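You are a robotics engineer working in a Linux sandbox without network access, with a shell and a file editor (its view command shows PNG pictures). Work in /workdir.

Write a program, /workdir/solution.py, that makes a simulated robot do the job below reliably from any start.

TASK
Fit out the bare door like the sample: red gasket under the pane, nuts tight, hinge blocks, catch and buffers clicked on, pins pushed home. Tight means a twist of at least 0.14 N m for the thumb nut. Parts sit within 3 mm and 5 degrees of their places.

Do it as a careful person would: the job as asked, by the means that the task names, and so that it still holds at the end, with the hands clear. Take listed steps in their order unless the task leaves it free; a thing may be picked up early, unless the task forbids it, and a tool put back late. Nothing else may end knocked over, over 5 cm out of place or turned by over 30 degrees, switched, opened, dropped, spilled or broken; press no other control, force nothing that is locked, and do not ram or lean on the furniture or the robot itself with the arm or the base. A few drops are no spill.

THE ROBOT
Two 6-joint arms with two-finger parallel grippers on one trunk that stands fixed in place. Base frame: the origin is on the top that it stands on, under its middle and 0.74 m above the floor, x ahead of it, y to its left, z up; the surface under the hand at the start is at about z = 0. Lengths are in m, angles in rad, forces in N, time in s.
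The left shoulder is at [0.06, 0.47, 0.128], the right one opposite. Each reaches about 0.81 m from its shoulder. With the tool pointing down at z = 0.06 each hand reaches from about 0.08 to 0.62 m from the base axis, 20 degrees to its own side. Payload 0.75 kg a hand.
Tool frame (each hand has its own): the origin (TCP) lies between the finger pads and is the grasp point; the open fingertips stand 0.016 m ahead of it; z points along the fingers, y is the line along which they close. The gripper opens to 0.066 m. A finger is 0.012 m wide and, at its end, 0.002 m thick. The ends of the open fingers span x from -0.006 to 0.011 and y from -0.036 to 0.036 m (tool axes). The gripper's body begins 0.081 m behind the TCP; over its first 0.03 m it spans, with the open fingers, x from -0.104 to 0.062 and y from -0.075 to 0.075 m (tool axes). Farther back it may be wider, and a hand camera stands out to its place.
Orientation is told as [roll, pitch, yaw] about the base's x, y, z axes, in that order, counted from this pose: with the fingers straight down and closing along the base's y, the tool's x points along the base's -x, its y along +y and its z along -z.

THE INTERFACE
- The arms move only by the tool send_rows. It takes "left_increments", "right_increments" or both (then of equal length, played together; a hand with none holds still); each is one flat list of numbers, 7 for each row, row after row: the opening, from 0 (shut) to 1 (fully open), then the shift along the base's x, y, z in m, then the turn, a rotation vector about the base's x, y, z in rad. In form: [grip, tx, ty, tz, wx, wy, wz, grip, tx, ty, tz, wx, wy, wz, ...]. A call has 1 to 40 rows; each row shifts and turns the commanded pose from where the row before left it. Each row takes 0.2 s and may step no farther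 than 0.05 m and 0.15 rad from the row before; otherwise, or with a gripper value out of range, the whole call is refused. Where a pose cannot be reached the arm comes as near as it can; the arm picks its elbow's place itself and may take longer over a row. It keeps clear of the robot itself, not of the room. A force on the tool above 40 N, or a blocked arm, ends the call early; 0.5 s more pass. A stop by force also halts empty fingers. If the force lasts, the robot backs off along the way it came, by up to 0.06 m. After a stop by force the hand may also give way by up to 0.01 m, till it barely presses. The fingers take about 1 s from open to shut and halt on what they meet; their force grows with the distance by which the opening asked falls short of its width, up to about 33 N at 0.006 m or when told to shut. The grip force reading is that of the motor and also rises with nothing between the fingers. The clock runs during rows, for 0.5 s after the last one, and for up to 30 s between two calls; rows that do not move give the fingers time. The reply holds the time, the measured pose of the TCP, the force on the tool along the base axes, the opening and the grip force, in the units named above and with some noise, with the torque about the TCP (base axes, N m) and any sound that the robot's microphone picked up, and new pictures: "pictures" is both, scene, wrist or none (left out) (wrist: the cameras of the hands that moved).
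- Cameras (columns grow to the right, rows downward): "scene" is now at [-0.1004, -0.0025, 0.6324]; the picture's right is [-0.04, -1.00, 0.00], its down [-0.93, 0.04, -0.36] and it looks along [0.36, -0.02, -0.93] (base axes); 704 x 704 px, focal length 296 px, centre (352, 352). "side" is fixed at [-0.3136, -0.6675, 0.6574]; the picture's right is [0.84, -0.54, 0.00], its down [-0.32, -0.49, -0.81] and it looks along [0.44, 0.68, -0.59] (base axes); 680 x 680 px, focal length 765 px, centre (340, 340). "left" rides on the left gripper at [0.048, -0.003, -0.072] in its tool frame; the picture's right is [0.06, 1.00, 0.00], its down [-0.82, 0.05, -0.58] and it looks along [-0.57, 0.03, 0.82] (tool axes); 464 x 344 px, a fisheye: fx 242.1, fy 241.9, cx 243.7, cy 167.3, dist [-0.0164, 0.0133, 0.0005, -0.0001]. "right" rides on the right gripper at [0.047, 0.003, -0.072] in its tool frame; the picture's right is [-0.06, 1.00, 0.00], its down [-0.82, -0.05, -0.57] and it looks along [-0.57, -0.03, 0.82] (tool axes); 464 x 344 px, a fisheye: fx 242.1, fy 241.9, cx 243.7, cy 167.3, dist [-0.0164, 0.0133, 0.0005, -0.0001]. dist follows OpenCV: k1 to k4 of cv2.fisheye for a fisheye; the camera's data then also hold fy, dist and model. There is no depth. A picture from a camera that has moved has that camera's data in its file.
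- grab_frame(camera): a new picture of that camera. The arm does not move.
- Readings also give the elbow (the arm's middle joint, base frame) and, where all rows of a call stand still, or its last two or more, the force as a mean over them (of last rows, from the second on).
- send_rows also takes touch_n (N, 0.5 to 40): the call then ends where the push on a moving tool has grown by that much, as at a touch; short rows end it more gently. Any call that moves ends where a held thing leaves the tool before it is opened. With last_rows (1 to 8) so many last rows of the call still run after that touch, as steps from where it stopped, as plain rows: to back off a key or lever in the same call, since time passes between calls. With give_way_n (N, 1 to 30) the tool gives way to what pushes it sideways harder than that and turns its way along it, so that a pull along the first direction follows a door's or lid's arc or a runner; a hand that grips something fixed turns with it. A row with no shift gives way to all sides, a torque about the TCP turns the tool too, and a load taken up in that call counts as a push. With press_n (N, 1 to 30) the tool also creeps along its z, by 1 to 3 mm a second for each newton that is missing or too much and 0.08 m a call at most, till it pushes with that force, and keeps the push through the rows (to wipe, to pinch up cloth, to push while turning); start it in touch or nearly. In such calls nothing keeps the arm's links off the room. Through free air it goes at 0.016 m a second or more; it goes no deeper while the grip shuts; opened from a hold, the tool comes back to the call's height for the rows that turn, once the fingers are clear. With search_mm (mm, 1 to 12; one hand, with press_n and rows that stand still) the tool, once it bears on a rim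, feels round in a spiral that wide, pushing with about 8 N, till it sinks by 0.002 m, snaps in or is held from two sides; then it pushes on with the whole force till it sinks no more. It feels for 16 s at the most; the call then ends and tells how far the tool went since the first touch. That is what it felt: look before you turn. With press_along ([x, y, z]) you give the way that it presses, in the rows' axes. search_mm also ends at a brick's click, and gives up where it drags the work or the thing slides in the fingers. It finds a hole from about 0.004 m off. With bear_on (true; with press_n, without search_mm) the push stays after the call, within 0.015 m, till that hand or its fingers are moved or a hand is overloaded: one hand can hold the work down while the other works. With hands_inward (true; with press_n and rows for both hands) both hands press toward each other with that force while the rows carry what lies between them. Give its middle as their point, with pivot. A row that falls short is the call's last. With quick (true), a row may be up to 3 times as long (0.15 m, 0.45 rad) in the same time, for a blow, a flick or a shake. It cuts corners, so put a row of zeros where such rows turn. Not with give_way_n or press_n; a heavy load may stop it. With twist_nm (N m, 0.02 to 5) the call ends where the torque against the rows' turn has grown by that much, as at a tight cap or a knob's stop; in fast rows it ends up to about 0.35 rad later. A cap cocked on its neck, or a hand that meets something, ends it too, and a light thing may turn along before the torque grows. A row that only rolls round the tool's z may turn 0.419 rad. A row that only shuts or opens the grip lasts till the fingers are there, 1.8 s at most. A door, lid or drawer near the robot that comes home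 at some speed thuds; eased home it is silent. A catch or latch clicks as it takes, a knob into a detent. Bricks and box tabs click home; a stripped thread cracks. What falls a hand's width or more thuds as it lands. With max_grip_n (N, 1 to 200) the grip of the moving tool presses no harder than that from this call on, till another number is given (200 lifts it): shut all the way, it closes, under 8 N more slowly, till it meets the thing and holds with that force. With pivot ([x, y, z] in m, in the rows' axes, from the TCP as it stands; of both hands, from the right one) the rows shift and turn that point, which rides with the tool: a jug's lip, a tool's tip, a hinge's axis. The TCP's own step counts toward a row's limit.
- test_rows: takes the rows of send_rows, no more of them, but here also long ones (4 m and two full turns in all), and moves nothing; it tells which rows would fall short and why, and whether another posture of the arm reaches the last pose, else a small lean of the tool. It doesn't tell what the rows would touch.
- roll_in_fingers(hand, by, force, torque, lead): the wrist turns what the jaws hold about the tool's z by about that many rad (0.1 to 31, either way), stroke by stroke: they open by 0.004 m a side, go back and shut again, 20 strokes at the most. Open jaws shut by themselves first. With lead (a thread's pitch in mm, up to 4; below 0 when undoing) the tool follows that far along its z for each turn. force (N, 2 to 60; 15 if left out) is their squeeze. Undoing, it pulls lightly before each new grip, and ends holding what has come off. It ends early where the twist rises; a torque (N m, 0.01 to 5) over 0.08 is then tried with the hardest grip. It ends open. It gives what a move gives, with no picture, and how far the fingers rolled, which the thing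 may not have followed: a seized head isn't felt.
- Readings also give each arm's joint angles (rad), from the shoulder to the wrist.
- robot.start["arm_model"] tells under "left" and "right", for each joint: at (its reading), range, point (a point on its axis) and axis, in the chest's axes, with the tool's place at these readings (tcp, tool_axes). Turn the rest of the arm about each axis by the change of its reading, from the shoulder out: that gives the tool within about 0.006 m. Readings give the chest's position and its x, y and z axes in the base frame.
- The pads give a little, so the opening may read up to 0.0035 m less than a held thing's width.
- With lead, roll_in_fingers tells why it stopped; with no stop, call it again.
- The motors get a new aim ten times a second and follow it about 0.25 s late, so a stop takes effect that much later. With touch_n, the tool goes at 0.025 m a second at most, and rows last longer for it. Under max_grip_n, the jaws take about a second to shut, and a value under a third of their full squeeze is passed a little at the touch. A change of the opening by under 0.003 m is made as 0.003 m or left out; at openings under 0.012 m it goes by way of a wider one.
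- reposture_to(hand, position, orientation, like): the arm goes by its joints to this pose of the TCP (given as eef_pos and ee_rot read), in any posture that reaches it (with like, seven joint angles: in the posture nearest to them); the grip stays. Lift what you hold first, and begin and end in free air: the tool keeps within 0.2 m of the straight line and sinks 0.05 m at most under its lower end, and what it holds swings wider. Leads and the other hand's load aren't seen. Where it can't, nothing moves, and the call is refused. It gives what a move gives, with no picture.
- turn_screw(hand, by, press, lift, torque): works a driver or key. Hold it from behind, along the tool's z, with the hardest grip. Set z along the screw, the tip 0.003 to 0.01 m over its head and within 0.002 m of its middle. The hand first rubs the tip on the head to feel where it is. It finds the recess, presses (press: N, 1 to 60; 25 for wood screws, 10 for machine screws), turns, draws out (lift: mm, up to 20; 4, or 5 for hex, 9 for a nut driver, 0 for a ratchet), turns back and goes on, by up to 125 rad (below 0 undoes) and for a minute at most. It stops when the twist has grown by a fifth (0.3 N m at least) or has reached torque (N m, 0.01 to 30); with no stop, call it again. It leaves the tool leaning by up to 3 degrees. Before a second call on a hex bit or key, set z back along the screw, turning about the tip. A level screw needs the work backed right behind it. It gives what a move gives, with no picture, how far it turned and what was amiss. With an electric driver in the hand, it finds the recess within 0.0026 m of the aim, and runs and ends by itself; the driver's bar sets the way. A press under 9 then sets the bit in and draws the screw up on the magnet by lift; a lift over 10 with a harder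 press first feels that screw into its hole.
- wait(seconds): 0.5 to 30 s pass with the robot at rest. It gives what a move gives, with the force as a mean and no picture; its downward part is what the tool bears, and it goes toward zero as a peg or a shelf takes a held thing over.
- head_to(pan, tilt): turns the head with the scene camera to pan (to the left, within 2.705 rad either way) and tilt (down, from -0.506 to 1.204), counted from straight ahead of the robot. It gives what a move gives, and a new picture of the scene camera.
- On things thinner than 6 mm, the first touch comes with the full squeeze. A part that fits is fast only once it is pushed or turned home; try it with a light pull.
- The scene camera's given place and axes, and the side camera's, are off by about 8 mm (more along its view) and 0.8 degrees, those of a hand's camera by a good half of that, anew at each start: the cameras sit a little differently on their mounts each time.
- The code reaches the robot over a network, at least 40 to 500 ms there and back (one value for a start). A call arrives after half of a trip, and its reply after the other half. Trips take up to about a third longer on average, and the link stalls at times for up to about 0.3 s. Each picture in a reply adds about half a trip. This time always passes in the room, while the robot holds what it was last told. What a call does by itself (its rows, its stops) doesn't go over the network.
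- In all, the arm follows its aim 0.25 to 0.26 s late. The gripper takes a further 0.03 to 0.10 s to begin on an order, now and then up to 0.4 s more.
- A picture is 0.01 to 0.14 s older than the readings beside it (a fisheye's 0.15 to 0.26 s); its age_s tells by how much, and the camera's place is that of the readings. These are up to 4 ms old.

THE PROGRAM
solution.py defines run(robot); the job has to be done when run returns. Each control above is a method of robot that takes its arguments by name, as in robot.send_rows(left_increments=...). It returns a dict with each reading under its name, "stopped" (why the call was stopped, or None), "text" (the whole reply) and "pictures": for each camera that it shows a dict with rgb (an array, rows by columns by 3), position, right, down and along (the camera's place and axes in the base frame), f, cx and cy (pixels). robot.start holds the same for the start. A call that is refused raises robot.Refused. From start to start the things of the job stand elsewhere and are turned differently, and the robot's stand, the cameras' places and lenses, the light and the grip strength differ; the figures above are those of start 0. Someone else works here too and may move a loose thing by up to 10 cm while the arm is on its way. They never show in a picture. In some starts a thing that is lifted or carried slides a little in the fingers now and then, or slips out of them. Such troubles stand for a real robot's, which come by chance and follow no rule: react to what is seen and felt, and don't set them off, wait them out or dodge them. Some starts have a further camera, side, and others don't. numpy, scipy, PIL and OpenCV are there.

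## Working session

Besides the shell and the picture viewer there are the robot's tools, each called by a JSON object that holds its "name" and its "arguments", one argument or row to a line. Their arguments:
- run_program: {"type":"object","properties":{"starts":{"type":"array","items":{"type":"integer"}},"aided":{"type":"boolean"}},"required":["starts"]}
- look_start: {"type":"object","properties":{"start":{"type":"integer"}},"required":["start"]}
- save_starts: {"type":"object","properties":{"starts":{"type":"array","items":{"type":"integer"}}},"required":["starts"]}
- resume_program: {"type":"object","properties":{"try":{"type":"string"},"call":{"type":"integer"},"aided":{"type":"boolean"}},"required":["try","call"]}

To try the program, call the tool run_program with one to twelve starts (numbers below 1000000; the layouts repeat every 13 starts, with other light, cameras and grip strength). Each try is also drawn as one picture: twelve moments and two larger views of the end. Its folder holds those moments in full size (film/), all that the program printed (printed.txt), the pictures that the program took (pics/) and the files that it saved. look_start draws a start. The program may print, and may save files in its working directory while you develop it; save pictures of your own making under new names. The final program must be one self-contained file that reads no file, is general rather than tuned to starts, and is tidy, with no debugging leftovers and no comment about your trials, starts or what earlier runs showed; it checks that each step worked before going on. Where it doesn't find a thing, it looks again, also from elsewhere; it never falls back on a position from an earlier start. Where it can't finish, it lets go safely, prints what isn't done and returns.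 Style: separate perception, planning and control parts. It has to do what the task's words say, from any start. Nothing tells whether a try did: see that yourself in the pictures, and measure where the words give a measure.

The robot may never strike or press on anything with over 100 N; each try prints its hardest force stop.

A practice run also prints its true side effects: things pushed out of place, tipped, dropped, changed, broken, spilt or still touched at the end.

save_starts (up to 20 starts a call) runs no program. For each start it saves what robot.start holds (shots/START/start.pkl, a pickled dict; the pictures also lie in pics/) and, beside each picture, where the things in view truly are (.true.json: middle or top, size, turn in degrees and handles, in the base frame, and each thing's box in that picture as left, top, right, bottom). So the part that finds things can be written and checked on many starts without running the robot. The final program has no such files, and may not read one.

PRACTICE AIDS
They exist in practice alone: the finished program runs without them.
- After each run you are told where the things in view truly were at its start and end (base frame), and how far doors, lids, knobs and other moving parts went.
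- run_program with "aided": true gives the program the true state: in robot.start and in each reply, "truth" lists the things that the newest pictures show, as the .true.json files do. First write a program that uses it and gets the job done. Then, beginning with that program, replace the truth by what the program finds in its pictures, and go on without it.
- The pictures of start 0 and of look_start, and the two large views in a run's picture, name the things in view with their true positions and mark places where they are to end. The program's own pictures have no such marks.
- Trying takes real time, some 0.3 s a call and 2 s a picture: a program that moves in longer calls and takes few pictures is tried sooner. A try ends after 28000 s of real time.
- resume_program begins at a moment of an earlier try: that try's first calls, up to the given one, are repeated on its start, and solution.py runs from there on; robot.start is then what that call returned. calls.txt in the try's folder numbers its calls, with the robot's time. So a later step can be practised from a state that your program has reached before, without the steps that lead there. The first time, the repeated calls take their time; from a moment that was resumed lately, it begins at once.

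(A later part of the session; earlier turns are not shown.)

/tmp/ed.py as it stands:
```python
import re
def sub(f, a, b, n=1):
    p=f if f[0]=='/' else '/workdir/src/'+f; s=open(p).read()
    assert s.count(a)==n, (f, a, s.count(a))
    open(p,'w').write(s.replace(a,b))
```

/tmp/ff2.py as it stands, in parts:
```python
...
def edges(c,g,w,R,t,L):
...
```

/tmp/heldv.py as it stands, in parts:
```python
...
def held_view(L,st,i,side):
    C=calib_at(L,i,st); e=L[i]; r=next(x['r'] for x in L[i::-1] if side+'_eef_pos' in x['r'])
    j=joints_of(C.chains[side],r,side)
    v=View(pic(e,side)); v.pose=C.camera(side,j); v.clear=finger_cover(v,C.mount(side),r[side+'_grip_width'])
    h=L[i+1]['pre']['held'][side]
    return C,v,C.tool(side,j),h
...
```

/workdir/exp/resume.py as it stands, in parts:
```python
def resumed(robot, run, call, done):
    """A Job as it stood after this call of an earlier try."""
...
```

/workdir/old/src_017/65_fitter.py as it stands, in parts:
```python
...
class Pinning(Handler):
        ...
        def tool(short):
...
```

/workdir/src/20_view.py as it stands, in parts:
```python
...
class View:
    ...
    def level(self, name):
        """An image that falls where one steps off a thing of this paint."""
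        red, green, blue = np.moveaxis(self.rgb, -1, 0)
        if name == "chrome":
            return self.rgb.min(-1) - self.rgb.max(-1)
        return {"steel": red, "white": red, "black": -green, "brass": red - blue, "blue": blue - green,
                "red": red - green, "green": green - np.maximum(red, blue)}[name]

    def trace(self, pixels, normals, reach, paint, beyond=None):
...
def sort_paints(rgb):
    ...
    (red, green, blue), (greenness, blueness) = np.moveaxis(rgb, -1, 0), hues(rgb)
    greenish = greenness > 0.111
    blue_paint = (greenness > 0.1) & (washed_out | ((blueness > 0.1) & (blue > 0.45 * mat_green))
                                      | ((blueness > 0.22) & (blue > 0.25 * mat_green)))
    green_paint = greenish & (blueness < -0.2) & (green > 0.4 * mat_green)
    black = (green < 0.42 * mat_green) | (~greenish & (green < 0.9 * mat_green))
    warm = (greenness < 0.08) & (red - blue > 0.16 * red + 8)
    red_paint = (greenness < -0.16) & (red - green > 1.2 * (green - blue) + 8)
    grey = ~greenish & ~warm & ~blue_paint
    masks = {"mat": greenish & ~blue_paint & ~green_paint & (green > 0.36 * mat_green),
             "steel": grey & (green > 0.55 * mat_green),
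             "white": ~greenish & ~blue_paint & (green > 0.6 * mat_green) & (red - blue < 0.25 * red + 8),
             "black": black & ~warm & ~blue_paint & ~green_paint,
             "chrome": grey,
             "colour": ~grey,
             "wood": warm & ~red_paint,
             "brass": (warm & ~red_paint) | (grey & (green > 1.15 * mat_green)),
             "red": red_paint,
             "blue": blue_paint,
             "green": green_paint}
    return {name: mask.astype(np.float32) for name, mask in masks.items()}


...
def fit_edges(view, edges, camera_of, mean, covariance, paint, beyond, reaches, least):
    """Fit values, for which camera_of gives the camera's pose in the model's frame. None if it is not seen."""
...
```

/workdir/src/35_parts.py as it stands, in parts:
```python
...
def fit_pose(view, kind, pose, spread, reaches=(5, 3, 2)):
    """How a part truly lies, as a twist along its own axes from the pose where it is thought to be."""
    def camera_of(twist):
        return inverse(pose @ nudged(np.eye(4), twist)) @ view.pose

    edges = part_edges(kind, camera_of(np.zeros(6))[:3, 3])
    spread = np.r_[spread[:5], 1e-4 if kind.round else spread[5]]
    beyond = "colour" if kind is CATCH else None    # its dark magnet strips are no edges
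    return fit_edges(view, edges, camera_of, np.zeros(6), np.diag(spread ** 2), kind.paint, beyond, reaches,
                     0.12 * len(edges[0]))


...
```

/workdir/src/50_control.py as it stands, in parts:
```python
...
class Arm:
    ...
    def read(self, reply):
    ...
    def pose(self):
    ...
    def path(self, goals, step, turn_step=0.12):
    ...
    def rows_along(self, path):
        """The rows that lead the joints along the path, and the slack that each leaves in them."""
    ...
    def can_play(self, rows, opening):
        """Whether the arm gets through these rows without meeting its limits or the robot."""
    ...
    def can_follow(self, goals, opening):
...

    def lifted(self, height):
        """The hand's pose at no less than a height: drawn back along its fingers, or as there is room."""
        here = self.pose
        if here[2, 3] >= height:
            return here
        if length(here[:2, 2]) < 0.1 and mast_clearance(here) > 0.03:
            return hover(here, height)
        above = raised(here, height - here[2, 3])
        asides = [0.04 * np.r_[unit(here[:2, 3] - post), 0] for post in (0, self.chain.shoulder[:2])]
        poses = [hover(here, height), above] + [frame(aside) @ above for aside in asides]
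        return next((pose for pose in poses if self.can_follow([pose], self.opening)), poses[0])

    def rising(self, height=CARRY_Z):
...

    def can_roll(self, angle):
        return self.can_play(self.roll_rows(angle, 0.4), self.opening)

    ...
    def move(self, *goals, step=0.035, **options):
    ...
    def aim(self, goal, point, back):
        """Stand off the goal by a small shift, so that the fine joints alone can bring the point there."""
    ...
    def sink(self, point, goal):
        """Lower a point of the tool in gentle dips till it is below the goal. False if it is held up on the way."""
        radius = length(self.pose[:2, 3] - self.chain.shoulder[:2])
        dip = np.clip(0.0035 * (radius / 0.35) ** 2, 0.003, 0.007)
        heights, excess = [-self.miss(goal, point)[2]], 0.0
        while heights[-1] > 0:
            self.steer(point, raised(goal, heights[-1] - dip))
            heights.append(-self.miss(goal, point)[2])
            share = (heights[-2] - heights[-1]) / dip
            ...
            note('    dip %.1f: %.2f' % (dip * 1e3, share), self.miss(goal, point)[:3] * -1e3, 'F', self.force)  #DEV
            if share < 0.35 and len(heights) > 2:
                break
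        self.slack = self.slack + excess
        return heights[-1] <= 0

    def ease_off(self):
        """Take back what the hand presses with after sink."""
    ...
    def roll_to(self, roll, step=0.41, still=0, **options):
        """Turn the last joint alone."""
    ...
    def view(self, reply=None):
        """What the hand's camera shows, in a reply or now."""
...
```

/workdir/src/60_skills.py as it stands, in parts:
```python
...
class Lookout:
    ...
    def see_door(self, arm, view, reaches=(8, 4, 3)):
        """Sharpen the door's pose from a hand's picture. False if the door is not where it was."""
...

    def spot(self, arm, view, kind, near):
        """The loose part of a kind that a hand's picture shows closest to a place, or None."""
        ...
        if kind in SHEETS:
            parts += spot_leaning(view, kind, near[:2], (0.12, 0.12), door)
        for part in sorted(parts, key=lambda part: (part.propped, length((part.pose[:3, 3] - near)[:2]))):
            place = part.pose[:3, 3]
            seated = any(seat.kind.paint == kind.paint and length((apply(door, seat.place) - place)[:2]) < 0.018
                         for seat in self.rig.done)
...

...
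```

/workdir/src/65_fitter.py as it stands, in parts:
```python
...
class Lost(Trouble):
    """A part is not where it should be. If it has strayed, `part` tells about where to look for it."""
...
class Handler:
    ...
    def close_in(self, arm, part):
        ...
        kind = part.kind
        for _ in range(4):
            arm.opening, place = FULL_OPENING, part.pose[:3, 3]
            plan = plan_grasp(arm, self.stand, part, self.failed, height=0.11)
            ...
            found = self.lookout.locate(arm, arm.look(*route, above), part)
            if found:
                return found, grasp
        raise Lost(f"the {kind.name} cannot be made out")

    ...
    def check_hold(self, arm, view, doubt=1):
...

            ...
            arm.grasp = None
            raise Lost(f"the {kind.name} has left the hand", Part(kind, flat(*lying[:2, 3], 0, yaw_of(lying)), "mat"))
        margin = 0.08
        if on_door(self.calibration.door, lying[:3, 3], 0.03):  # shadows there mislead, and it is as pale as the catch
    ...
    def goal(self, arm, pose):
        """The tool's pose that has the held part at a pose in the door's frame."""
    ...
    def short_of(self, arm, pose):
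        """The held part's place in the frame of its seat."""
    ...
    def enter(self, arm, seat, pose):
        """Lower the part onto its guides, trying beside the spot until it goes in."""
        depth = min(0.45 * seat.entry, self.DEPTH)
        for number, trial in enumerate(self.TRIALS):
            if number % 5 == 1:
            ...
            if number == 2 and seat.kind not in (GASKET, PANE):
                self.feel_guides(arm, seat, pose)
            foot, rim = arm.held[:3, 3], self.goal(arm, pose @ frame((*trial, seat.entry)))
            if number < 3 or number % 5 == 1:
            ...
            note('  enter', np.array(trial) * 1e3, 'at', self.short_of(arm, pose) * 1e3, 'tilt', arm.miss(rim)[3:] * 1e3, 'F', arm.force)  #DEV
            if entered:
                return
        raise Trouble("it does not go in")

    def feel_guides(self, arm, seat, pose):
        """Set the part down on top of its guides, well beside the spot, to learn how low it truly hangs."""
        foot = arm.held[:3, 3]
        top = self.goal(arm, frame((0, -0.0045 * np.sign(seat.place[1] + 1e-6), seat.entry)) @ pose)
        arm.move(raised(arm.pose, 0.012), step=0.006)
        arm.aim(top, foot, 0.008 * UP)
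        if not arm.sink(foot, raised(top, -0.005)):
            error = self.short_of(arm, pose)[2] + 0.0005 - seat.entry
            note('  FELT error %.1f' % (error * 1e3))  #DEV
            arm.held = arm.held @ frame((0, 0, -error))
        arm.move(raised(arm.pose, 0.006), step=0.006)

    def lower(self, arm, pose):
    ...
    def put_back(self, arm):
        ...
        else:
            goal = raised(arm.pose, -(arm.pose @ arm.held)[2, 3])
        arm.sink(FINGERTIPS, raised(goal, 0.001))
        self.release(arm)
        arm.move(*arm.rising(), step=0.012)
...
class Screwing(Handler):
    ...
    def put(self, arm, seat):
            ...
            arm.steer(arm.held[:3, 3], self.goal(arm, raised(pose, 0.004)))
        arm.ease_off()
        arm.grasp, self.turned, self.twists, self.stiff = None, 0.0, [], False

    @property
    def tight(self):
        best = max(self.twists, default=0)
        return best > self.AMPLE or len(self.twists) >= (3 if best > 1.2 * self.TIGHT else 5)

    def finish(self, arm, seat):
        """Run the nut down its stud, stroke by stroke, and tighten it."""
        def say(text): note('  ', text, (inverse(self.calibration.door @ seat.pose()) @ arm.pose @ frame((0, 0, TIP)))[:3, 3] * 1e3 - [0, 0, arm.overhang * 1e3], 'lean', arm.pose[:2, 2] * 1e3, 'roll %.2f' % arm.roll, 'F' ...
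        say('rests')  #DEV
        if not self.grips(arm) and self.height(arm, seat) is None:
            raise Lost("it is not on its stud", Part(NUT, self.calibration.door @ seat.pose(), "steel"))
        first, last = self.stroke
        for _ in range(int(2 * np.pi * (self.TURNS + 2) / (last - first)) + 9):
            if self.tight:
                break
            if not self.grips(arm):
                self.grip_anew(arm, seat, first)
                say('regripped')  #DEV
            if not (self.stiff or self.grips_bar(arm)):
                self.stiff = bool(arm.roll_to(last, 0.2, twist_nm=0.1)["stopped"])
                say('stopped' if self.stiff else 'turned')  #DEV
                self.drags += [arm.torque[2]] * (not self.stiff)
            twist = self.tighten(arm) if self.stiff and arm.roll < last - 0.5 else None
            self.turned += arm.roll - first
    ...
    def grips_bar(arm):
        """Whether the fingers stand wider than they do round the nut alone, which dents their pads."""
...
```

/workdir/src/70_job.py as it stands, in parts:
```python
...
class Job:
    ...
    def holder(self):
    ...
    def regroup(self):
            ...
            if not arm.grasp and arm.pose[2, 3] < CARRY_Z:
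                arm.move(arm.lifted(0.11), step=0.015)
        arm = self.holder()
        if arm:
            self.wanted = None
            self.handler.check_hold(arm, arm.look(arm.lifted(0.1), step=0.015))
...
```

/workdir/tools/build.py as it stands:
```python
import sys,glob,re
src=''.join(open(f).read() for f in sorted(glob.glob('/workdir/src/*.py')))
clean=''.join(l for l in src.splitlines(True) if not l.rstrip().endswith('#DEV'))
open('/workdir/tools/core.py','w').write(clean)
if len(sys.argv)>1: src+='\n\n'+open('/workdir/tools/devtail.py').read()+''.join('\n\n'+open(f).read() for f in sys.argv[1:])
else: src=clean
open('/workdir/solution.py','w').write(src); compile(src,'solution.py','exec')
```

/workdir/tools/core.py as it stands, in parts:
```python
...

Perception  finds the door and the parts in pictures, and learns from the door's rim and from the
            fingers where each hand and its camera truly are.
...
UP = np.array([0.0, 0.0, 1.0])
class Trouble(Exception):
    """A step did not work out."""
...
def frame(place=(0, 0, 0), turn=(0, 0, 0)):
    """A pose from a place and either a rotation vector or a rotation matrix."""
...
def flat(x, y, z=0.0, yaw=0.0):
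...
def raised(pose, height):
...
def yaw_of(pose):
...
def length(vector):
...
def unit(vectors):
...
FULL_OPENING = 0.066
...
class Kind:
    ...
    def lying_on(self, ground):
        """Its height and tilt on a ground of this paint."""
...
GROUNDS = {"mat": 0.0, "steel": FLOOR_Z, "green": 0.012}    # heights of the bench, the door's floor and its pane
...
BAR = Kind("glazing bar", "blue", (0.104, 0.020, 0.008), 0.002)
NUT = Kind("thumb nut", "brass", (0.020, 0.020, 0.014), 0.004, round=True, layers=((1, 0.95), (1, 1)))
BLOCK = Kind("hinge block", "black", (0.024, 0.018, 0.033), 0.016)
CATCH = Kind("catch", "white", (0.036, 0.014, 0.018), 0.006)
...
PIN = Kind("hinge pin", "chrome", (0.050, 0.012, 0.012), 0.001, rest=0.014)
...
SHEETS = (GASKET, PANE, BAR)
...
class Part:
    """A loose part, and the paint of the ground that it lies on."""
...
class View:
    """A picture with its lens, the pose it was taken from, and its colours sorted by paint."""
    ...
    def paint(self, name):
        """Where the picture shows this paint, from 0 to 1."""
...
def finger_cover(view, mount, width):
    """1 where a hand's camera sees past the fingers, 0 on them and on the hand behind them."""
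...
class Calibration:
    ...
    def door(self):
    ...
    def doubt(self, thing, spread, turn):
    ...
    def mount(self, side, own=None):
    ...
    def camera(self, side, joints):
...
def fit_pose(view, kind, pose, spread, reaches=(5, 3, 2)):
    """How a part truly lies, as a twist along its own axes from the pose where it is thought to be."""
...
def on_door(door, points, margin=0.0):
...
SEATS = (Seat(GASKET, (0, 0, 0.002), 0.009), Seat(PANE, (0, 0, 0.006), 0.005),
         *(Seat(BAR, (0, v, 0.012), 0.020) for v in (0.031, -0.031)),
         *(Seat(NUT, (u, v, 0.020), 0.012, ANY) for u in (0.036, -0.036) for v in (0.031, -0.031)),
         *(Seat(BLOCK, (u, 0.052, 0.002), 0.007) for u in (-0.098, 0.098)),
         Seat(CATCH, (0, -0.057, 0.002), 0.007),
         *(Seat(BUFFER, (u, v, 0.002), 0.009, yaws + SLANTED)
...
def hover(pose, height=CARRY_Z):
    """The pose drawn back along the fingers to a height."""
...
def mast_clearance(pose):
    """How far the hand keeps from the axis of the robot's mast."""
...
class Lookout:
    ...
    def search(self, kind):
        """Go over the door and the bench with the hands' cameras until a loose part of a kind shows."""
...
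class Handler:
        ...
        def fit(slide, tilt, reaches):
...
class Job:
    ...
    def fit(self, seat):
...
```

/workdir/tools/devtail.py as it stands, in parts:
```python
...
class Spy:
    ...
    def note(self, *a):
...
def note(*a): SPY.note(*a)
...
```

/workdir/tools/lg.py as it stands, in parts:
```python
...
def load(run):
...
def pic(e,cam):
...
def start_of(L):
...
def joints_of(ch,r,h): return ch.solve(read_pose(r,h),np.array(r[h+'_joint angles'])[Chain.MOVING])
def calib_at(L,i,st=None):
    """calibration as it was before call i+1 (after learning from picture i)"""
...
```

```bash
cd /workdir && cat > /tmp/e1.py <<'EOF'
exec(open('/tmp/ed.py').read())
# 1. entering
sub('65_fitter.py', '''        depth = min(0.45 * seat.entry, self.DEPTH)
        for number, trial in enumerate(self.TRIALS):''', '''        depth, stops = min(0.45 * seat.entry, self.DEPTH), []
        for number, trial in enumerate(self.TRIALS):''')
sub('65_fitter.py', '''                self.feel_guides(arm, seat, pose)
''', '''                self.feel_guides(arm, seat, pose, max(stops))
''')
sub('65_fitter.py', '''            if entered:
                return
        raise Trouble("it does not go in")
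''', '''            if entered:
                return
            stops.append(self.short_of(arm, pose)[2])
        raise Trouble("it does not go in")
''')
sub('65_fitter.py', '''    def feel_guides(self, arm, seat, pose):
        """Set the part down on top of its guides, well beside the spot, to learn how low it truly hangs."""
        foot = arm.held[:3, 3]
        top = self.goal(arm, frame((0, -0.0045 * np.sign(seat.place[1] + 1e-6), seat.entry)) @ pose)
        arm.move(raised(arm.pose, 0.012), step=0.006)
        arm.aim(top, foot, 0.008 * UP)
        if not arm.sink(foot, raised(top, -0.005)):
            error = self.short_of(arm, pose)[2] + 0.0005 - seat.entry
            note('  FELT error %.1f' % (error * 1e3))  #DEV
            arm.held = arm.held @ frame((0, 0, -error))
        arm.move(raised(arm.pose, 0.006), step=0.006)
''', '''    def feel_guides(self, arm, seat, pose, stop):
        """Learn how far from the camera the part truly hangs, by the height at which the top of its guides stops it.

        If it has only stuck lower than that so far, it is first set down well beside the spot."""
        foot = arm.held[:3, 3]
        arm.move(raised(arm.pose, 0.012), step=0.006)
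        if stop < seat.entry - 0.0015:
            top = self.goal(arm, frame((0, -0.0045 * np.sign(seat.place[1] + 1e-6), seat.entry)) @ pose)
            arm.aim(top, foot, 0.008 * UP)
            stop = seat.entry if arm.sink(foot, raised(top, -0.005)) else max(stop, self.short_of(arm, pose)[2])
            arm.move(raised(arm.pose, 0.012), step=0.006)
        sight = foot - self.calibration.mount(arm.side)[:3, 3]
        note('  FELT error %.1f' % ((stop + 0.0005 - seat.entry) * 1e3))  #DEV
        arm.held = frame(sight / sight[2] * (stop + 0.0005 - seat.entry)) @ arm.held
''')
# 2. first stroke of a nut
sub('65_fitter.py', '''        arm.ease_off()
        arm.grasp, self.turned, self.twists, self.stiff = None, 0.0, [], False
''', '''        arm.ease_off()
        self.spin(arm)
        if not self.stays(arm, pose):
            arm.roll_to(first)
            raise Trouble("it runs off its stud")
        arm.grasp, self.turned, self.twists = None, 0.0, []

    def spin(self, arm):
        """Roll to the end of the stroke, or until the nut gets stiff."""
        self.stiff = bool(arm.roll_to(self.stroke[1], 0.2, twist_nm=0.1)["stopped"])
        self.drags += [arm.torque[2]] * (not self.stiff)

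    def stays(self, arm, pose):
        """Whether the held nut is still on its stud; it may have dragged the door along."""
        seen = False
        if length(self.short_of(arm, pose)[:2]) > 0.003:
            self.calibration.doubt(self.calibration.DOOR, 0.005, 0.03)
            seen = self.lookout.see_door(arm, arm.view(), (16, 8, 4, 3))
        note('  stays', self.short_of(arm, pose) * 1e3, seen, self.stiff)  #DEV
        return length(self.short_of(arm, pose)[:2]) < (0.004 if seen else 0.008)
''')
sub('65_fitter.py', '''            if not (self.stiff or self.grips_bar(arm)):
                self.stiff = bool(arm.roll_to(last, 0.2, twist_nm=0.1)["stopped"])
                say('stopped' if self.stiff else 'turned')  #DEV
                self.drags += [arm.torque[2]] * (not self.stiff)
''', '''            if not (self.stiff or self.grips_bar(arm) or arm.roll > last - 0.5):
                self.spin(arm)
                say('stopped' if self.stiff else 'turned')  #DEV
''')
# 4. a part that has fallen onto its guide
sub('60_skills.py', '''        for part in sorted(parts, key=lambda part: (part.propped, length((part.pose[:3, 3] - near)[:2]))):
            place = part.pose[:3, 3]
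''', '''        parts.sort(key=lambda part: (part.propped, length((part.pose[:3, 3] - near)[:2])))
        for part in self.perched(kind, near) + parts:
            place = part.pose[:3, 3]
''')
sub('60_skills.py', '''    def spot(self, arm, view, kind, near):''', '''    def perched(self, kind, near):
        """How parts of a kind would stand that had fallen onto their pegs or studs near a place."""
        poses = [raised(self.calibration.door @ seat.pose(), seat.entry / 2) for seat in SEATS
                 if seat.kind is kind and kind not in (*SHEETS, PIN)]
        return [Part(kind, pose, "steel", propped=True) for pose in poses if length((pose[:3, 3] - near)[:2]) < 0.02]

    def spot(self, arm, view, kind, near):''')
sub('65_fitter.py', '''        for _ in range(4):
            arm.opening, place = FULL_OPENING, part.pose[:3, 3]''', '''        for attempt in range(4):
            arm.opening, place = FULL_OPENING, part.pose[:3, 3]''')
sub('65_fitter.py', '''            if found:
                return found, grasp
''', '''            if found or (attempt and part.astray):      # on the door, the hand's shadow may hide it
                return found or part, grasp
''')
sub('65_fitter.py', '''            raise Lost(f"the {kind.name} has left the hand", Part(kind, flat(*lying[:2, 3], 0, yaw_of(lying)), "mat"))
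''', '''            ground = "steel" if on_door(self.calibration.door, lying[:3, 3]) else "mat"
            below = flat(*lying[:2, 3], 0, yaw_of(lying)) @ kind.lying_on(ground)
            raise Lost(f"the {kind.name} has left the hand", Part(kind, below, ground))
''')
sub('50_control.py', '''            if share < 0.35 and len(heights) > 2:
''', '''            if (share < 0.35 and len(heights) > 2) or self.force[2] > 20:
''')
# 5. near the mast
sub('50_control.py', '''        if length(here[:2, 2]) < 0.1 and mast_clearance(here) > 0.03:
            return hover(here, height)
''', '''        if length(here[:2, 2]) < 0.1 and mast_clearance(here) > 0.09:
            return hover(here, height)
''')
sub('50_control.py', '''        return next((pose for pose in poses if self.can_follow([pose], self.opening)), poses[0])
''', '''        return next((pose for pose in poses if self.can_move(pose)), poses[0])
''')
sub('50_control.py', '''    def lifted(self, height):''', '''    def can_move(self, goal):
        """Whether the arm gets to a nearby goal, with the play of its joints taken up."""
        return self.can_play(self.rows_along(self.path([goal], 0.015))[0], self.opening)

    def lifted(self, height):''')
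sub('65_fitter.py', '''            goal = raised(arm.pose, -(arm.pose @ arm.held)[2, 3])
        arm.sink''', '''            goal = raised(arm.pose, -(arm.pose @ arm.held)[2, 3])
            arm.move(raised(goal, 0.035), step=0.01)
        arm.sink''')
sub('70_job.py', '''                arm.move(arm.lifted(0.11), step=0.015)
        arm = self.holder()
''', '''                arm.move(arm.lifted(0.11), step=0.015)
            arm.leave_mast()
        arm = self.holder()
''')
sub('50_control.py', '''    def can_roll(self, angle):''', '''    def leave_mast(self):
        """Take the lifted hand to where it has room to turn."""
        here = self.pose
        away = frame((*0.05 * unit(here[:2, 3]), 0)) @ here
        if here[2, 3] > 0.06 and mast_clearance(here) < 0.09 and self.can_move(away):
            self.move(away, step=0.015)

    def can_roll(self, angle):''')
EOF
python3 /tmp/e1.py && python3 tools/build.py && cat > /tmp/mc.py <<'EOF'
import sys; sys.path.insert(0,'/workdir/tools')
from lg import *
for run,calls in (('030_start134',(511,512,516,536)),('030_start130',(623,))):
    L=load(run); st=start_of(L)
    for i in calls:
        C=calib_at(L,i,st); j=joints_of(C.chains['right'],L[i]['r'],'right'); p=C.tool('right',j)
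        print(run,i,p[:3,3]*1e3,mast_clearance(p)*1e3)
EOF
./py /tmp/mc.py
```

```text
030_start134 511 [  14.0 -108.8   20.4] 49.701771494739944
030_start134 512 [  14.0 -109.8   78.4] 50.883626109280904
030_start134 516 [  14.7 -108.9  106.7] 50.5324169175038
030_start134 536 [  14.2 -105.8   86.3] 48.64091144810614
030_start130 623 [191.1 -38.4  34.0] 63.903070263877524
```

```bash
cd /workdir && cat /tmp/heldv.py; cat > /tmp/nutmask.py <<'EOF'
import sys; sys.path.insert(0,'/workdir/tools')
from lg import *
import core
runs=sorted(os.path.basename(p) for p in glob.glob('/workdir/runs/030_start*'))
WOOD=replace(NUT,paint='wood')
for run in runs:
    L=load(run); st=start_of(L); out=[]
    for i,e in enumerate(L[:-1]):
        for h in ('left','right'):
            if h in e['r']['pictures'] and e.get('tag','').startswith(('place thumb','take thumb')) and L[i+1]['pre']['held'][h] and L[i+1]['pre']['held'][h][0]=='thumb nut' and h+'_eef_pos' in e['r']:
                C=calib_at(L,i,st); j=joints_of(C.chains[h],e['r'],h)
                held=e['pre']['held'][h][1] if e['pre']['held'][h] else L[i+1]['pre']['held'][h][1]
                v=View(pic(e,h)); v.pose=C.camera(h,j); v.clear=finger_cover(v,C.mount(h),e['r'][h+'_grip_width'])
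                lying=C.tool(h,j)@held
                ap=np.abs(held[:3,:3].T); sp=np.r_[ap@[0.00025,0.0002,0.00025],ap@[.005,.005,.005]]
                r=[]
                for m in ('brass','wood'):
                    v.paint('brass'); keep=v.paints['brass']; v.paints['brass']=v.paints[m]
                    f=fit_pose(v,NUT,lying,sp,(4,3,2)); v.paints['brass']=keep
                    r.append(f.share if f else 0)
                out.append('%d%s %.2f/%.2f'%(i,e['tag'][0],*r))
    print(run,' '.join(out))
EOF
./py /tmp/nutmask.py
```

```text
import sys; sys.path.insert(0,'/workdir/tools')
from lg import *
def held_view(L,st,i,side):
    C=calib_at(L,i,st); e=L[i]; r=next(x['r'] for x in L[i::-1] if side+'_eef_pos' in x['r'])
    j=joints_of(C.chains[side],r,side)
    v=View(pic(e,side)); v.pose=C.camera(side,j); v.clear=finger_cover(v,C.mount(side),r[side+'_grip_width'])
    h=L[i+1]['pre']['held'][side]
    return C,v,C.tool(side,j),h
if __name__=='__main__':
    T=[]
    for it in sys.argv[1:]:
        run,side,sel=it.split(':'); L=load(run.replace('_','_start')); st=start_of(L)
        for i in map(int,sel.split(',')):
            C,v,tool,h=held_view(L,st,i,side)
            kind={k.name:k for k in KINDS}[h[0]]; pose=tool@h[1]
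            c=v.project(apply(pose,(0,0,kind.size[2]/2))).astype(int); S=5; R=45
            for mode in (0,1):
                im=(v.rgb if mode==0 else np.dstack([v.paint(kind.paint)*200,v.paint(kind.paint)*200,(1-v.clear)*200]))[c[1]-R:c[1]+R,c[0]-R:c[0]+R,::-1].astype(np.uint8)
                im=cv2.resize(im,None,fx=S,fy=S,interpolation=cv2.INTER_NEAREST if mode else cv2.INTER_CUBIC).copy()
                pts=part_edges(kind,apply(inverse(pose),v.pose[:3,3]))[0]
                for p in v.project(apply(pose,pts)):
                    cv2.circle(im,tuple(np.round((p-c+R+0.5)*S).astype(int).tolist()),1,(255,0,255),-1)
                cv2.putText(im,f'{run}:{i}',(3,15),0,0.5,(0,255,255),1); T.append(im)
            print(run,i,h[1][:3,3]*1e3,turn_vector(h[1][:3,:3]@FINGERS_DOWN[:3,:3])[:2])
    while len(T)%4: T.append(T[0]*0)
    cv2.imwrite('/workdir/view/a.png',np.vstack([np.hstack(T[i:i+4]) for i in range(0,len(T),4)]))
030_start124 126t 0.96/0.96 129p 0.50/1.09 130p 0.50/1.09 135p 0.45/1.09 141p 0.55/1.09 332t 1.00/1.00 335p 1.00/1.00 336p 0.91/1.00 341p 0.57/1.04 450t 1.00/1.00 453p 1.00/1.00 454p 1.00/1.00 470t 0.78/1.00 473p 1.00/1.00 474p 1.00/1.00 479p 0.00/1.00 638t 1.03/1.03 643p 1.00/1.00 644p 1.00/1.00 663t 1.00/1.00 666p 0.86/0.86 667p 1.00/1.00 672p 0.00/1.05
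030_start125 131t 1.00/1.00 134p 0.95/1.00 135p 0.81/1.05 140p 0.00/1.05 208t 1.00/1.00 211p 1.00/1.00 212p 1.05/1.05 217p 0.36/1.00 317t 1.00/1.00 320p 1.00/1.00 321p 0.95/0.95 326p 1.05/1.05 435t 1.00/1.00 440p 1.05/1.05 441p 1.00/1.00 446p 1.00/1.00
030_start126 187t 1.00/1.00 190p 0.52/1.00 191p 0.65/1.00 196p 0.00/1.00 367t 1.00/1.00 372p 1.00/1.00 373p 1.00/1.00 378p 0.30/1.00 511t 1.00/1.00 514p 1.00/1.00 515p 1.00/1.00 520p 1.00/1.00 705t 1.00/1.00 708p 1.00/1.00 709p 1.00/1.00 714p 0.77/1.00
030_start127 136t 1.00/1.00 139p 1.00/1.00 140p 0.75/1.00 145p 0.00/1.00 324t 0.86/0.86 327p 0.82/1.05 328p 0.57/1.05 333p 0.48/1.05 484t 1.00/1.00 487p 0.00/1.00 488p 0.00/1.00 493p 1.00/1.00 498p 1.00/1.00 634t 0.57/1.00 637p 0.86/1.05 638p 0.81/1.00 643p 1.00/1.00
030_start128 140t 1.00/1.00 143p 0.43/1.00 144p 0.48/1.10 149p 0.52/1.05 154p 0.57/1.05 309t 0.40/1.00 312p 1.05/1.05 313p 1.05/1.05 318p 0.70/1.00 454t 1.00/1.00 457p 1.00/1.00 458p 1.00/1.00 463p 1.00/1.00 594t 1.00/1.00 597p 0.95/1.00 598p 0.81/1.00 603p 0.86/1.00
030_start129 133t 0.73/0.73 136p 0.57/1.00 137p 0.71/1.00 142p 0.00/1.00 146p 0.00/1.00 215t 1.00/1.00 218p 0.59/1.05 219p 0.77/1.05 224p 0.00/1.00 303t 1.00/1.00 306p 1.05/1.05 307p 1.05/1.05 312p 0.60/1.05 452t 1.04/1.04 457p 1.07/1.07 458p 1.11/1.11 476t 1.00/1.00 479p 1.00/1.00 480p 0.95/1.00 485p 0.00/1.00
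030_start130 131t 1.00/1.00 134p 0.50/1.04 135p 0.55/1.05 140p 0.00/1.00 261t 1.00/1.00 264p 0.00/1.10 265p 0.52/1.00 270p 0.00/1.05 342t 1.00/1.00 345p 0.91/0.87 346p 0.87/0.87 351p 1.00/1.00 451t 1.00/1.00 454p 0.62/1.00 455p 0.90/1.00 460p 0.86/1.00
030_start131 181t 1.05/1.05 184p 0.43/1.05 185p 0.00/1.00 190p 0.00/1.05 195p 0.00/1.00 271t 1.00/1.00 274p 0.91/0.91 275p 1.00/1.00 280p 0.00/1.00 435t 1.00/1.00 438p 0.96/0.96 439p 0.78/0.78 455t 0.86/0.86 458p 1.00/1.00 459p 1.05/1.05 464p 0.00/1.10 601t 1.03/1.03 606p 0.77/0.77 607p 1.00/1.00 624t 0.77/0.77 627p 1.00/1.00 628p 1.00/1.00 633p 0.00/1.05
030_start132 162t 0.50/1.00 165p 0.41/1.00 166p 0.45/1.05 171p 0.68/1.09 280t 1.15/1.15 283p 1.00/1.00 284p 1.00/1.00 289p 0.81/1.00 367t 0.55/0.55 370p 1.00/1.00 371p 1.00/1.00 376p 1.00/1.00 451t 1.00/1.00 454p 1.00/1.00 455p 1.00/1.00 460p 0.95/1.05
030_start133 134t 1.00/1.00 137p 0.64/1.00 138p 1.00/1.04 143p 0.64/1.05 149p 0.55/1.05 292t 0.57/1.00 297p 0.50/1.00 298p 0.90/1.00 303p 0.52/1.00 449t 1.00/1.00 452p 0.43/0.57 453p 0.50/0.50 469t 1.00/1.00 472p 1.00/1.00 473p 0.96/1.00 478p 0.00/1.04 592t 0.38/1.00 597p 0.27/0.52 598p 0.38/0.38 613t 1.00/1.00 616p 0.78/0.78 617p 1.00/1.00 622p 0.00/1.00
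030_start134 163t 1.05/1.05 168p 1.08/1.08 169p 1.08/1.08 187t 0.95/0.95 190p 1.05/1.05 191p 1.00/1.00 196p 0.90/1.00 295t 0.55/0.64 298p 0.95/1.05 299p 0.86/1.05 304p 0.00/1.00 374t 1.05/1.05 377p 1.00/1.00 378p 1.00/1.00 395t 1.00/1.00 398p 1.00/1.00 399p 1.00/1.00 404p 0.00/1.09 512t 1.05/1.05 515p 1.05/1.05 516p 0.48/1.00 519p 0.48/1.00 520p 0.48/1.00 536t 1.00/1.00 539p 1.00/1.00 540p 1.00/1.00 555t 1.00/1.00 558p 0.68/0.68 559p 1.00/1.00 564p 0.00/1.00
030_start135 138t 1.00/1.00 141p 0.68/1.05 142p 0.91/1.00 147p 0.27/1.00 231t 1.00/1.00 234p 0.00/1.05 235p 0.45/1.00 240p 0.00/1.05 399t 1.00/1.00 402p 0.30/1.04 403p 0.43/1.04 408p 1.00/1.00 641t 0.95/0.95 646p 1.03/1.03 647p 1.00/1.00 669t 1.04/1.04 672p 1.04/1.04 673p 1.04/1.04 678p 0.00/1.09
```

```bash
cd /workdir && cat > /tmp/nutmask2.py <<'EOF'
import sys,re; sys.path.insert(0,'/workdir/tools')
from lg import *
runs=sorted(os.path.basename(p) for p in glob.glob('/workdir/runs/030_start*')+glob.glob('/workdir/runs/028_start*'))
for run in runs:
    L=load(run); st=start_of(L); out=[]; seat=None; N=open(f'/workdir/runs/{run}/notes.txt').read().split('\n')
    for l in N:
        m=re.search(r'PLACE (\w+) thumb nut at \((\S+), (\S+)\)',l)
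        if m: h=m.group(1); seat=(float(m.group(2))/1e3,float(m.group(3))/1e3)
        m=re.search(r'TAKE (\w+)',l)
        if m: h=m.group(1)
        m=re.match(r'\[(\d+) .*\]   (nut height|locate thumb nut (mat|green))',l)
        if not m: continue
        i=int(m.group(1))
        while h not in L[i]['r']['pictures']: i-=1
        e=L[i]; C=calib_at(L,int(m.group(1)),st); j=joints_of(C.chains[h],e['r'],h)
        v=View(pic(e,h)); v.pose=C.camera(h,j); v.clear=finger_cover(v,C.mount(h),e['r'][h+'_grip_width'])
        if m.group(2)=='nut height': pose=C.door@flat(*seat,0.022); sp=[3e-4, 3e-4, 0.004, 0.005, 0.005, 0]; t='H'
        else: pose=raised(C.place(C.PART),GROUNDS[m.group(3)]); sp=[2e-3,2e-3,1e-4,1e-3,1e-3,0]; t=m.group(3)[0]
        r=[]
        for k in ('brass','wood'):
            v.paint('brass'); keep=v.paints['brass']; v.paints['brass']=v.paints[k]
            f=fit_pose(v,NUT,pose,sp,(8,4,2)); v.paints['brass']=keep
            r.append(f.share if f else 0)
        if abs(r[0]-r[1])>0.1 or max(r)<0.6: out.append('%d%s %.2f/%.2f'%(i,t,*r))
    print(run,' '.join(out))
EOF
./py /tmp/nutmask2.py
```

```text
028_start112 277m 0.00/0.00
028_start113 
028_start114 159H 0.00/0.00 160H 0.00/0.00
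028_start115 
028_start116 309H 0.64/1.00 467H 0.63/1.00
028_start117 
028_start118 272H 0.85/1.00 355H 0.88/1.00 544H 0.46/1.00 545H 0.34/1.00 570m 1.00/0.88 629g 1.00/0.88 713H 0.47/1.00 714H 0.42/1.00
028_start119 
028_start120 208H 0.88/1.00 469H 0.53/1.00 593H 0.52/1.00
028_start121 173m 1.00/0.78 313H 0.60/1.00 676H 0.52/1.00
028_start122 222H 0.25/1.00 223H 0.21/1.00 237m 1.00/0.81
028_start123 200g 0.83/1.00 447g 0.80/1.00 598H 0.48/1.00 599H 0.41/1.00 620g 0.79/1.00 760H 0.58/1.00
030_start124 122m 1.00/0.89 442H 0.77/1.00 603H 0.51/1.00
030_start125 305H 0.87/1.00 309m 0.00/0.00 397H 0.52/1.00 399m 0.00/0.00
030_start126 
030_start127 
030_start128 
030_start129 198H 0.00/0.00 199H 0.00/0.00 205g 0.00/0.00
030_start130 
030_start131 262m 0.00/0.00 429m 1.00/0.38 449g 0.82/1.00 618g 0.82/1.00 711H 0.62/1.00
030_start132 
030_start133 437m 0.00/0.00 569H 0.43/1.00 570H 0.14/1.00 686H 0.53/1.00
030_start134 286H 0.70/1.00 502H 0.31/1.00 503H 0.28/1.00 659H 0.67/1.00
030_start135 222H 0.28/1.00 223H 0.20/1.00 659g 0.74/1.00
```

```bash
cd /workdir && cat > /tmp/e2.py <<'EOF'
exec(open('/tmp/ed.py').read())
sub('35_parts.py', '''    beyond = "colour" if kind is CATCH else None    # its dark magnet strips are no edges
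    return fit_edges(view, edges, camera_of, np.zeros(6), np.diag(spread ** 2), kind.paint, beyond, reaches,
                     0.12 * len(edges[0]))
''', '''    paint = "yellow" if kind is NUT else kind.paint     # steel looks like the glare on brass
    beyond = "colour" if kind is CATCH else None        # its dark magnet strips are no edges
    return fit_edges(view, edges, camera_of, np.zeros(6), np.diag(spread ** 2), paint, beyond, reaches,
                     0.12 * len(edges[0]))
''')
sub('20_view.py', '''        return {"steel": red, "white": red, "black": -green, "brass": red - blue, "blue": blue - green,
                "red": red - green, "green": green - np.maximum(red, blue)}[name]
''', '''        return {"steel": red, "white": red, "black": -green, "brass": red - blue, "yellow": red - blue,
                "blue": blue - green, "red": red - green, "green": green - np.maximum(red, blue)}[name]
''')
sub('20_view.py', '''    grey = ~greenish & ~warm & ~blue_paint
''', '''    yellow, grey = warm & ~red_paint, ~greenish & ~warm & ~blue_paint
''')
sub('20_view.py', '''             "wood": warm & ~red_paint,
             "brass": (warm & ~red_paint) | (grey & (green > 1.15 * mat_green)),
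''', '''             "wood": yellow,
             "yellow": yellow,
             "brass": yellow | (grey & (green > 1.15 * mat_green)),
''')
EOF
python3 /tmp/e2.py && python3 tools/build.py && cat > exp/r1.py <<'EOF'
@guarded
def run(robot):
    job = resumed(robot, '030_start129', 133, (0, 1, 2, 3))
    job.fit(SEATS[4])
EOF
python3 tools/build.py exp/resume.py exp/r1.py
```

```text
(no output)
```

{"name": "resume_program", "arguments": {
  "try": "runs/030_start129",
  "call": 133
}}

```text
start 129: the program ran to its end; ended at 391 s after 85 calls; force stops 0; side effects: none; picture: runs/031_start129/film.png
truly, at the start (base frame, m): bare housing door middle [0.198, 0.048, 0.016], turned -94.0 degrees; window gasket middle [0.261, 0.327, 0.018], turned -67.0 degrees; laser window pane middle [0.339, 0.36, 0.019], turned -67.0 degrees; glazing bar middle [0.127, 0.271, 0.004], turned -88.0 degrees; glazing bar middle [0.057, 0.183, 0.004], turned -72.0 degrees; hinge pin middle [0.234, -0.193, 0.02], turned 134.0 degrees; hinge pin middle [0.272, -0.176, 0.02], turned 122.0 degrees; thumb nut middle [0.081, -0.096, 0.007], turned -68.0 degrees; thumb nut middle [0.026, -0.106, 0.007], turned -104.0 degrees; thumb nut middle [0.036, -0.185, 0.007], turned -86.0 degrees; thumb nut middle [0.049, -0.336, 0.007], turned -88.0 degrees; hinge block middle [0.152, -0.194, 0.016], turned -103.0 degrees; hinge block middle [0.151, -0.24, 0.016], turned -102.0 degrees; magnetic catch middle [0.132, -0.361, 0.009], turned -71.0 degrees; rubber buffer middle [0.062, -0.058, 0.009], turned -107.0 degrees; rubber buffer middle [-0.006, -0.155, 0.009], turned -62.0 degrees
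truly, at the end (base frame, m): bare housing door middle [0.194, 0.047, 0.016], turned -96.0 degrees; window gasket middle [0.194, 0.046, 0.004], turned -96.0 degrees; laser window pane middle [0.194, 0.047, 0.009], turned -96.0 degrees; glazing bar middle [0.225, 0.043, 0.016], turned -96.0 degrees; glazing bar middle [0.163, 0.049, 0.016], turned -96.0 degrees; hinge pin middle [0.234, -0.193, 0.02], turned 134.0 degrees; hinge pin middle [0.272, -0.176, 0.02], turned 122.0 degrees; thumb nut middle [0.081, -0.096, 0.007], turned -68.0 degrees; thumb nut middle [0.026, -0.106, 0.007], turned -104.0 degrees; thumb nut middle [0.221, 0.008, 0.027], turned 19.0 degrees; thumb nut middle [0.049, -0.336, 0.007], turned -88.0 degrees; hinge block middle [0.152, -0.194, 0.016], turned -103.0 degrees; hinge block middle [0.151, -0.24, 0.016], turned -102.0 degrees; magnetic catch middle [0.132, -0.361, 0.009], turned -71.0 degrees; rubber buffer middle [0.062, -0.058, 0.009], turned -107.0 degrees; rubber buffer middle [-0.006, -0.155, 0.009], turned -62.0 degrees
```

```bash
cd /workdir && cut -c1-220 runs/031_start129/notes.txt | head -70
```

```text
[2 235s] PLACE right thumb nut at (36, 31) mm on the door
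[5 242s]   door ok sur 1 share 0.98 14/14 85/89 71/71 [ 0.3  0.0 -0.1  0.3  1.8  0.7]
[5 242s]   held | sur 2 share 1.00 [ 0.3  0.1  0.2 -0.4  0.5  0.0] | sur 0 share 1.05 [ 1.9  0.0 -1.2 -0.1 -0.1  0.0] w 18.0
[6 244s]   door ok sur 1 share 0.98 14/14 90/93 63/63 [ 0.3  0.0 -0.3  0.2 -0.1  0.6]
[6 244s]   held | sur 1 share 1.00 [ 0.2  0.1  0.1 -0.7  0.4  0.0] | sur 1 share 1.05 [ 1.8  0.1 -1.4 -0.7 -0.1 -0.0] w 18.0
[8 244s]   stroke -2.85 2.85
[10 248s]   axis error [-5.5 -6.3 -0.2] sway [    4.7    -1.3    14.6   -10.2   -20.0 -2608.4]
[11 249s]   door ok sur 0 share 0.99 35/35 58/59 58/58 [ 0.1  0.3 -0.2 -1.3  0.6 -0.8]
[11 249s]   held | sur 0 share 1.00 [ 0.1  0.0  0.1 -0.2  0.1  0.0] | sur 0 share 1.05 [ 1.6  0.0 -1.6 -0.1 -0.1  0.0] w 18.0
[13 252s]     dip 7.0: 0.16 [ 0.3  0.6  7.5] F [-0.2 -2.2  8.9]
[14 253s]     dip 7.0: 1.04 [ 1.7  1.7  0.2] F [-0.6 -1.6  6.4]
[15 254s]     dip 7.0: 0.01 [ 1.7  1.6  0.1] F [  2.2   0.1  13.4]
[15 254s]   enter [ 0.0  0.0] at [-2.3  0.4  6.7] tilt [-2.5  1.0  0.9] F [  2.2   0.1  13.4]
[16 256s]   door ok sur 25 share 0.97 35/36 49/52 47/47 [-3.0  4.6 -0.4 -1.1  0.4 30.9]
[16 256s]   held | sur 0 share 1.00 [ 0.0 -0.0  0.0  0.1 -0.1  0.0] | sur 0 share 1.00 [ 0.7 -0.0 -0.8  0.2 -0.1  0.0] w 18.0
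[18 258s]     dip 7.0: 0.31 [-0.4 -3.0  7.1] F [-2.4 -6.4  5.8]
[19 259s]     dip 7.0: 1.03 [ 1.4  1.3 -0.1] F [ 0.9 -1.0  5.5]
[19 259s]   enter [ 0.0  0.0] at [-1.9  0.3  6.5] tilt [-3.3 -1.9 -2.1] F [ 0.9 -1.0  5.5]
[22 270s]   door ok sur 1 share 1.00 26/26 36/36 52/52 [ 0.9 -0.5 -0.4 -0.9 -3.3 -0.9]
[22 270s]   stays [-3.0 -1.9  5.3] True False
[22 270s]    rests [-5.2 -0.3  9.4] lean [-4.4  1.6] roll 2.84 F [ 0.4  1.9  1.1] Tz 0.040 w 17.9
[26 277s]   door ok sur 1 share 0.99 42/42 45/47 56/56 [ 0.3  0.3 -0.1 -0.5  0.3 -9.9]
[26 277s]     centre [ 1.2 -1.7 -4.9  4.4 -7.9  0.0]
[27 278s]     centre [-0.0  1.3  1.0 24.9 -5.6 -3.1]
[28 279s]     centre [-1.1 -2.1  0.9  9.0 -0.1  4.9]
[29 280s]     centre [ 0.6  1.2  1.1 23.8 -7.1 -9.1]
[31 282s]    regripped [-0.7  0.5  5.3] lean [ -2.7 -15.8] roll -2.83 F [ 0.5  2.2  2.6] Tz 0.030 w 18.9
[32 289s]    turned [-0.9  0.1  4.9] lean [ -3.3 -14.8] roll 2.85 F [ 0.6  0.9  0.3] Tz 0.070 w 18.9
[36 296s]   door ok sur 0 share 0.98 44/44 43/46 54/54 [ 0.2  0.2 -0.1  0.2 -0.3 -0.3]
[36 296s]     centre [-0.5  0.2 -6.3 10.2  1.3 -0.0]
[37 297s]     centre [ 0.4 -0.1  0.7 16.9 -4.8 -5.1]
[38 298s]    regripped [ 0.1 -0.3  5.7] lean [ -7.6 -17.3] roll -2.85 F [-0.5 -0.3  3.2] Tz -0.020 w 18.5
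[39 306s]    turned [ 0.2  0.1  5.1] lean [ -8.5 -19.7] roll 2.85 F [-0.3 -1.1  1.7] Tz 0.070 w 18.5
[43 313s]   door ok sur 0 share 1.00 43/43 45/46 58/57 [ 0.2 -0.1 -0.1  0.0  0.4 -0.3]
[43 313s]     centre [ 0.6 -1.2 -7.0  3.5 -6.9  0.0]
[44 314s]     centre [-0.8  0.3 -1.7 15.7 -2.2 -4.0]
[45 315s]    regripped [ 0.1  0.3  7.7] lean [  0.8 -16.7] roll -2.83 F [-0.5 -1.7  3.9] Tz 0.040 w 18.4
[46 322s]    turned [-0.2  0.2  6.7] lean [ -1.3 -17.9] roll 2.84 F [-1.4 -5.2  1.9] Tz 0.070 w 18.4
[50 329s]   door ok sur 0 share 0.98 44/44 43/44 52/54 [-0.2 -0.1 -0.2 -0.1  0.4 -0.3]
[50 329s]     centre [-0.1  0.4 -4.0 15.4 -0.8 -0.1]
[51 330s]     centre [ 0.2 -1.2 -2.5 10.4 -0.9  1.9]
[52 332s]     centre [-0.3  1.1  1.6 23.5 -1.6 -4.1]
[53 332s]     centre [ 0.8  1.2  2.9 24.6 -5.2  9.8]
[55 334s]    regripped [-0.3  0.2  5.0] lean [  0.4 -17.5] roll -2.85 F [ 1.4  5.5 -0.3] Tz 0.040 w 18.5
[56 341s]    turned [ 0.3  0.0  4.8] lean [ -1.4 -18.9] roll 2.84 F [ 2.3  7.6  0.6] Tz 0.060 w 18.4
[60 348s]   door ok sur 0 share 0.99 45/45 43/44 53/53 [-0.6  0.0 -0.2 -0.1  0.7  3.1]
[60 348s]     centre [-0.0 -0.1 -5.4 15.2 -0.7 -0.1]
[61 349s]     centre [-1.0 -2.1 -1.1 11.1  2.2 -0.1]
[62 350s]     centre [ 0.2  0.5 -0.1 22.1 -3.1 -0.1]
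[63 352s]    regripped [ 0.8 -0.6  6.5] lean [ -6.6 -23.3] roll -2.85 F [ 0.2 -2.2  4.2] Tz 0.000 w 18.5
[64 360s]    turned [ 2.3 -0.5  5.7] lean [-10.6 -31.6] roll 2.83 F [ 0.5 -2.0  4.3] Tz 0.070 w 18.5
[68 368s]   door ok sur 1 share 0.99 45/45 43/44 52/52 [-1.1  0.5 -0.3  0.1 -0.2  9.3]
[68 368s]     centre [-1.3 -0.0 -4.9 21.1 -2.1 -0.1]
[69 369s]     centre [-0.6 -1.3 -1.7 19.4 -4.5 -6.1]
[70 370s]     centre [  2.0   2.2   1.3  37.0 -17.7   7.8]
[71 371s]     centre [-0.4  0.1  1.3 27.8 -8.2 -4.1]
[72 372s]    regripped [-1.1  0.7  5.3] lean [ -6.2 -21.9] roll -2.85 F [-0.4 -1.4 -0.6] Tz 0.030 w 18.4
[73 378s]   > send_rows STOP:stopped in row 20 (right hand): the torque grew by the amount asked; the commanded pose is now the measured one stopped in row 20 (right hand): the torque grew by the amount asked; the comman
[73 378s]    stopped [ 0.5 -1.0  5.4] lean [ -7.5 -29.1] roll 0.96 F [ 0.4  0.9  1.1] Tz -0.200 w 18.4
[81 386s]    felt [ 13  16  18  19  20  18  22  23] twist 0.210 drag 0.070 w 18.5
[85 391s]   door ok sur 2 share 0.91 56/56 48/48 59/75 [-0.8  1.5 -0.1  2.5 -2.4  5.2]
[85 391s]   nut height sur 2 share 1.00 8/8 8/8 6/6 8/8 8/8 8/8 [-0.4  0.0  1.3 -0.1 -1.2 -0.0]
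[85 391s]   SEATED turns 6.09 twists [ 210.0]
[85 391s] END
```

```bash
cd /workdir && python3 - <<'EOF'
exec(open('/tmp/ed.py').read())
sub('65_fitter.py','< (0.004 if seen else 0.008)','< (0.0055 if seen else 0.009)')
EOF
cat exp/k5.py; cat exp/k3.py; grep -l "left the tool" runs/0[12][0-9]_start*/notes.txt runs/030*/notes.txt | wc -l;  grep -h -A3 "TROUBLE.*left the tool" runs/02[68]_start*/notes.txt runs/030*/notes.txt | cut -c1-150 | grep -v "held |" 
```

```text
real_run = run
real_present = Handler.present


def dropping_present(self, arm, seat, short):
    if not getattr(self, 'dropped', False):
        self.dropped = True
        plan = plan_seating(arm, self.stand, self.calibration.door, seat, arm.held)
        if plan:
            path = arm.path(plan[1], 0.012)
            k = int(RNG.uniform(0.1, 1) * len(path))
            arm.follow(path[:k + 1][::-1][::3][::-1])
            note('TEST DROP', seat.kind.name, 'at', arm.pose[:3, 3] * 1e3)
            arm.grip(arm.grasp.width + 0.012)
            arm.grip(0)
            raise Trouble('test drop')
    return real_present(self, arm, seat, short)


Handler.present = dropping_present


def run(robot):
    global SPY, RNG
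    SPY = Spy(robot)
    RNG = np.random.default_rng(int(abs(robot.start['left_eef_pos'][0] * 1e4 + robot.start['right_eef_pos'][1] * 1e7)))
    try:
        rig = Rig(SPY); SPY.rig = rig
        job = Job(rig)
        Job.TRIES = 8
        for i in (0, 1, 2, 3):
            job.fit(SEATS[i])
        for arm in rig.arms: arm.park()
        SPY.grab_frame(camera="scene")
    except Exception:
        note(traceback.format_exc())
    note('END')
real_run = run


def run(robot):
    global SPY
    SPY = Spy(robot)
    try:
        rig = Rig(SPY); SPY.rig = rig
        job = Job(rig)
        for i in (0, 1, 2, 3, 8, 9, 15, 16):
            job.fit(SEATS[i])
        for arm in rig.arms: arm.park()
        SPY.grab_frame(camera="scene")
    except Exception:
        note(traceback.format_exc())
    note('END')
49
[120 262s] TROUBLE the left hand was stopped: stopped in row 4 (left hand): the held thing left the tool; the commanded pose is now the measured one
[121 264s] TROUBLE the glazing bar has left the hand
[121 264s] TAKE left glazing bar [  97.4  328.1    0.0]
--
[86 162s] TROUBLE the left hand was stopped: stopped in row 6 (left hand): the held thing left the tool; the commanded pose is now the measured one
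[87 163s] TROUBLE the glazing bar has left the hand
[87 163s] TAKE left glazing bar [ 137.2  237.7    0.0]
--
[70 161s] TROUBLE the left hand was stopped: stopped in row 5 (left hand): the held thing left the tool; the commanded pose is now the measured one
[71 162s] TROUBLE the pane has left the hand
[71 162s] TAKE left pane [ 339.6  337.1    0.0]
--
[463 795s] TROUBLE the left hand was stopped: stopped in row 3 (left hand): the held thing left the tool; the commanded pose is now the measured one
[464 796s]    rests [-5.7  6.9 62.3] lean [ 1.5  4.1] roll 2.27 F [ 0.7  0.4 -3.1] Tz -0.030 w 0.0
[465 798s]   door ok sur 20 share 1.00 38/38 37/37 124/124 52/52 [  5.8   7.0  -0.4   0.8  -1.8 -52.2]
[465 798s]   nut height sur 1 share 1.00 5/5 8/8 8/8 8/8 8/8 7/7 [-0.1  0.1 -2.0 -0.4 -0.6  0.0]
--
[234 435s] TROUBLE the right hand was stopped: stopped in row 5 (right hand): the held thing left the tool; the commanded pose is now the measured one
[235 436s] TROUBLE the thumb nut has left the hand
[235 436s] TAKE right thumb nut [  29.4 -117.1    0.0]
--
[621 1438s] TROUBLE the right hand was stopped: stopped in row 5 (right hand): the held thing left the tool; the commanded pose is now the measured on
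[622 1440s] TROUBLE the buffer has left the hand
[622 1440s] TAKE right buffer [210.6 -84.3   0.0]
```

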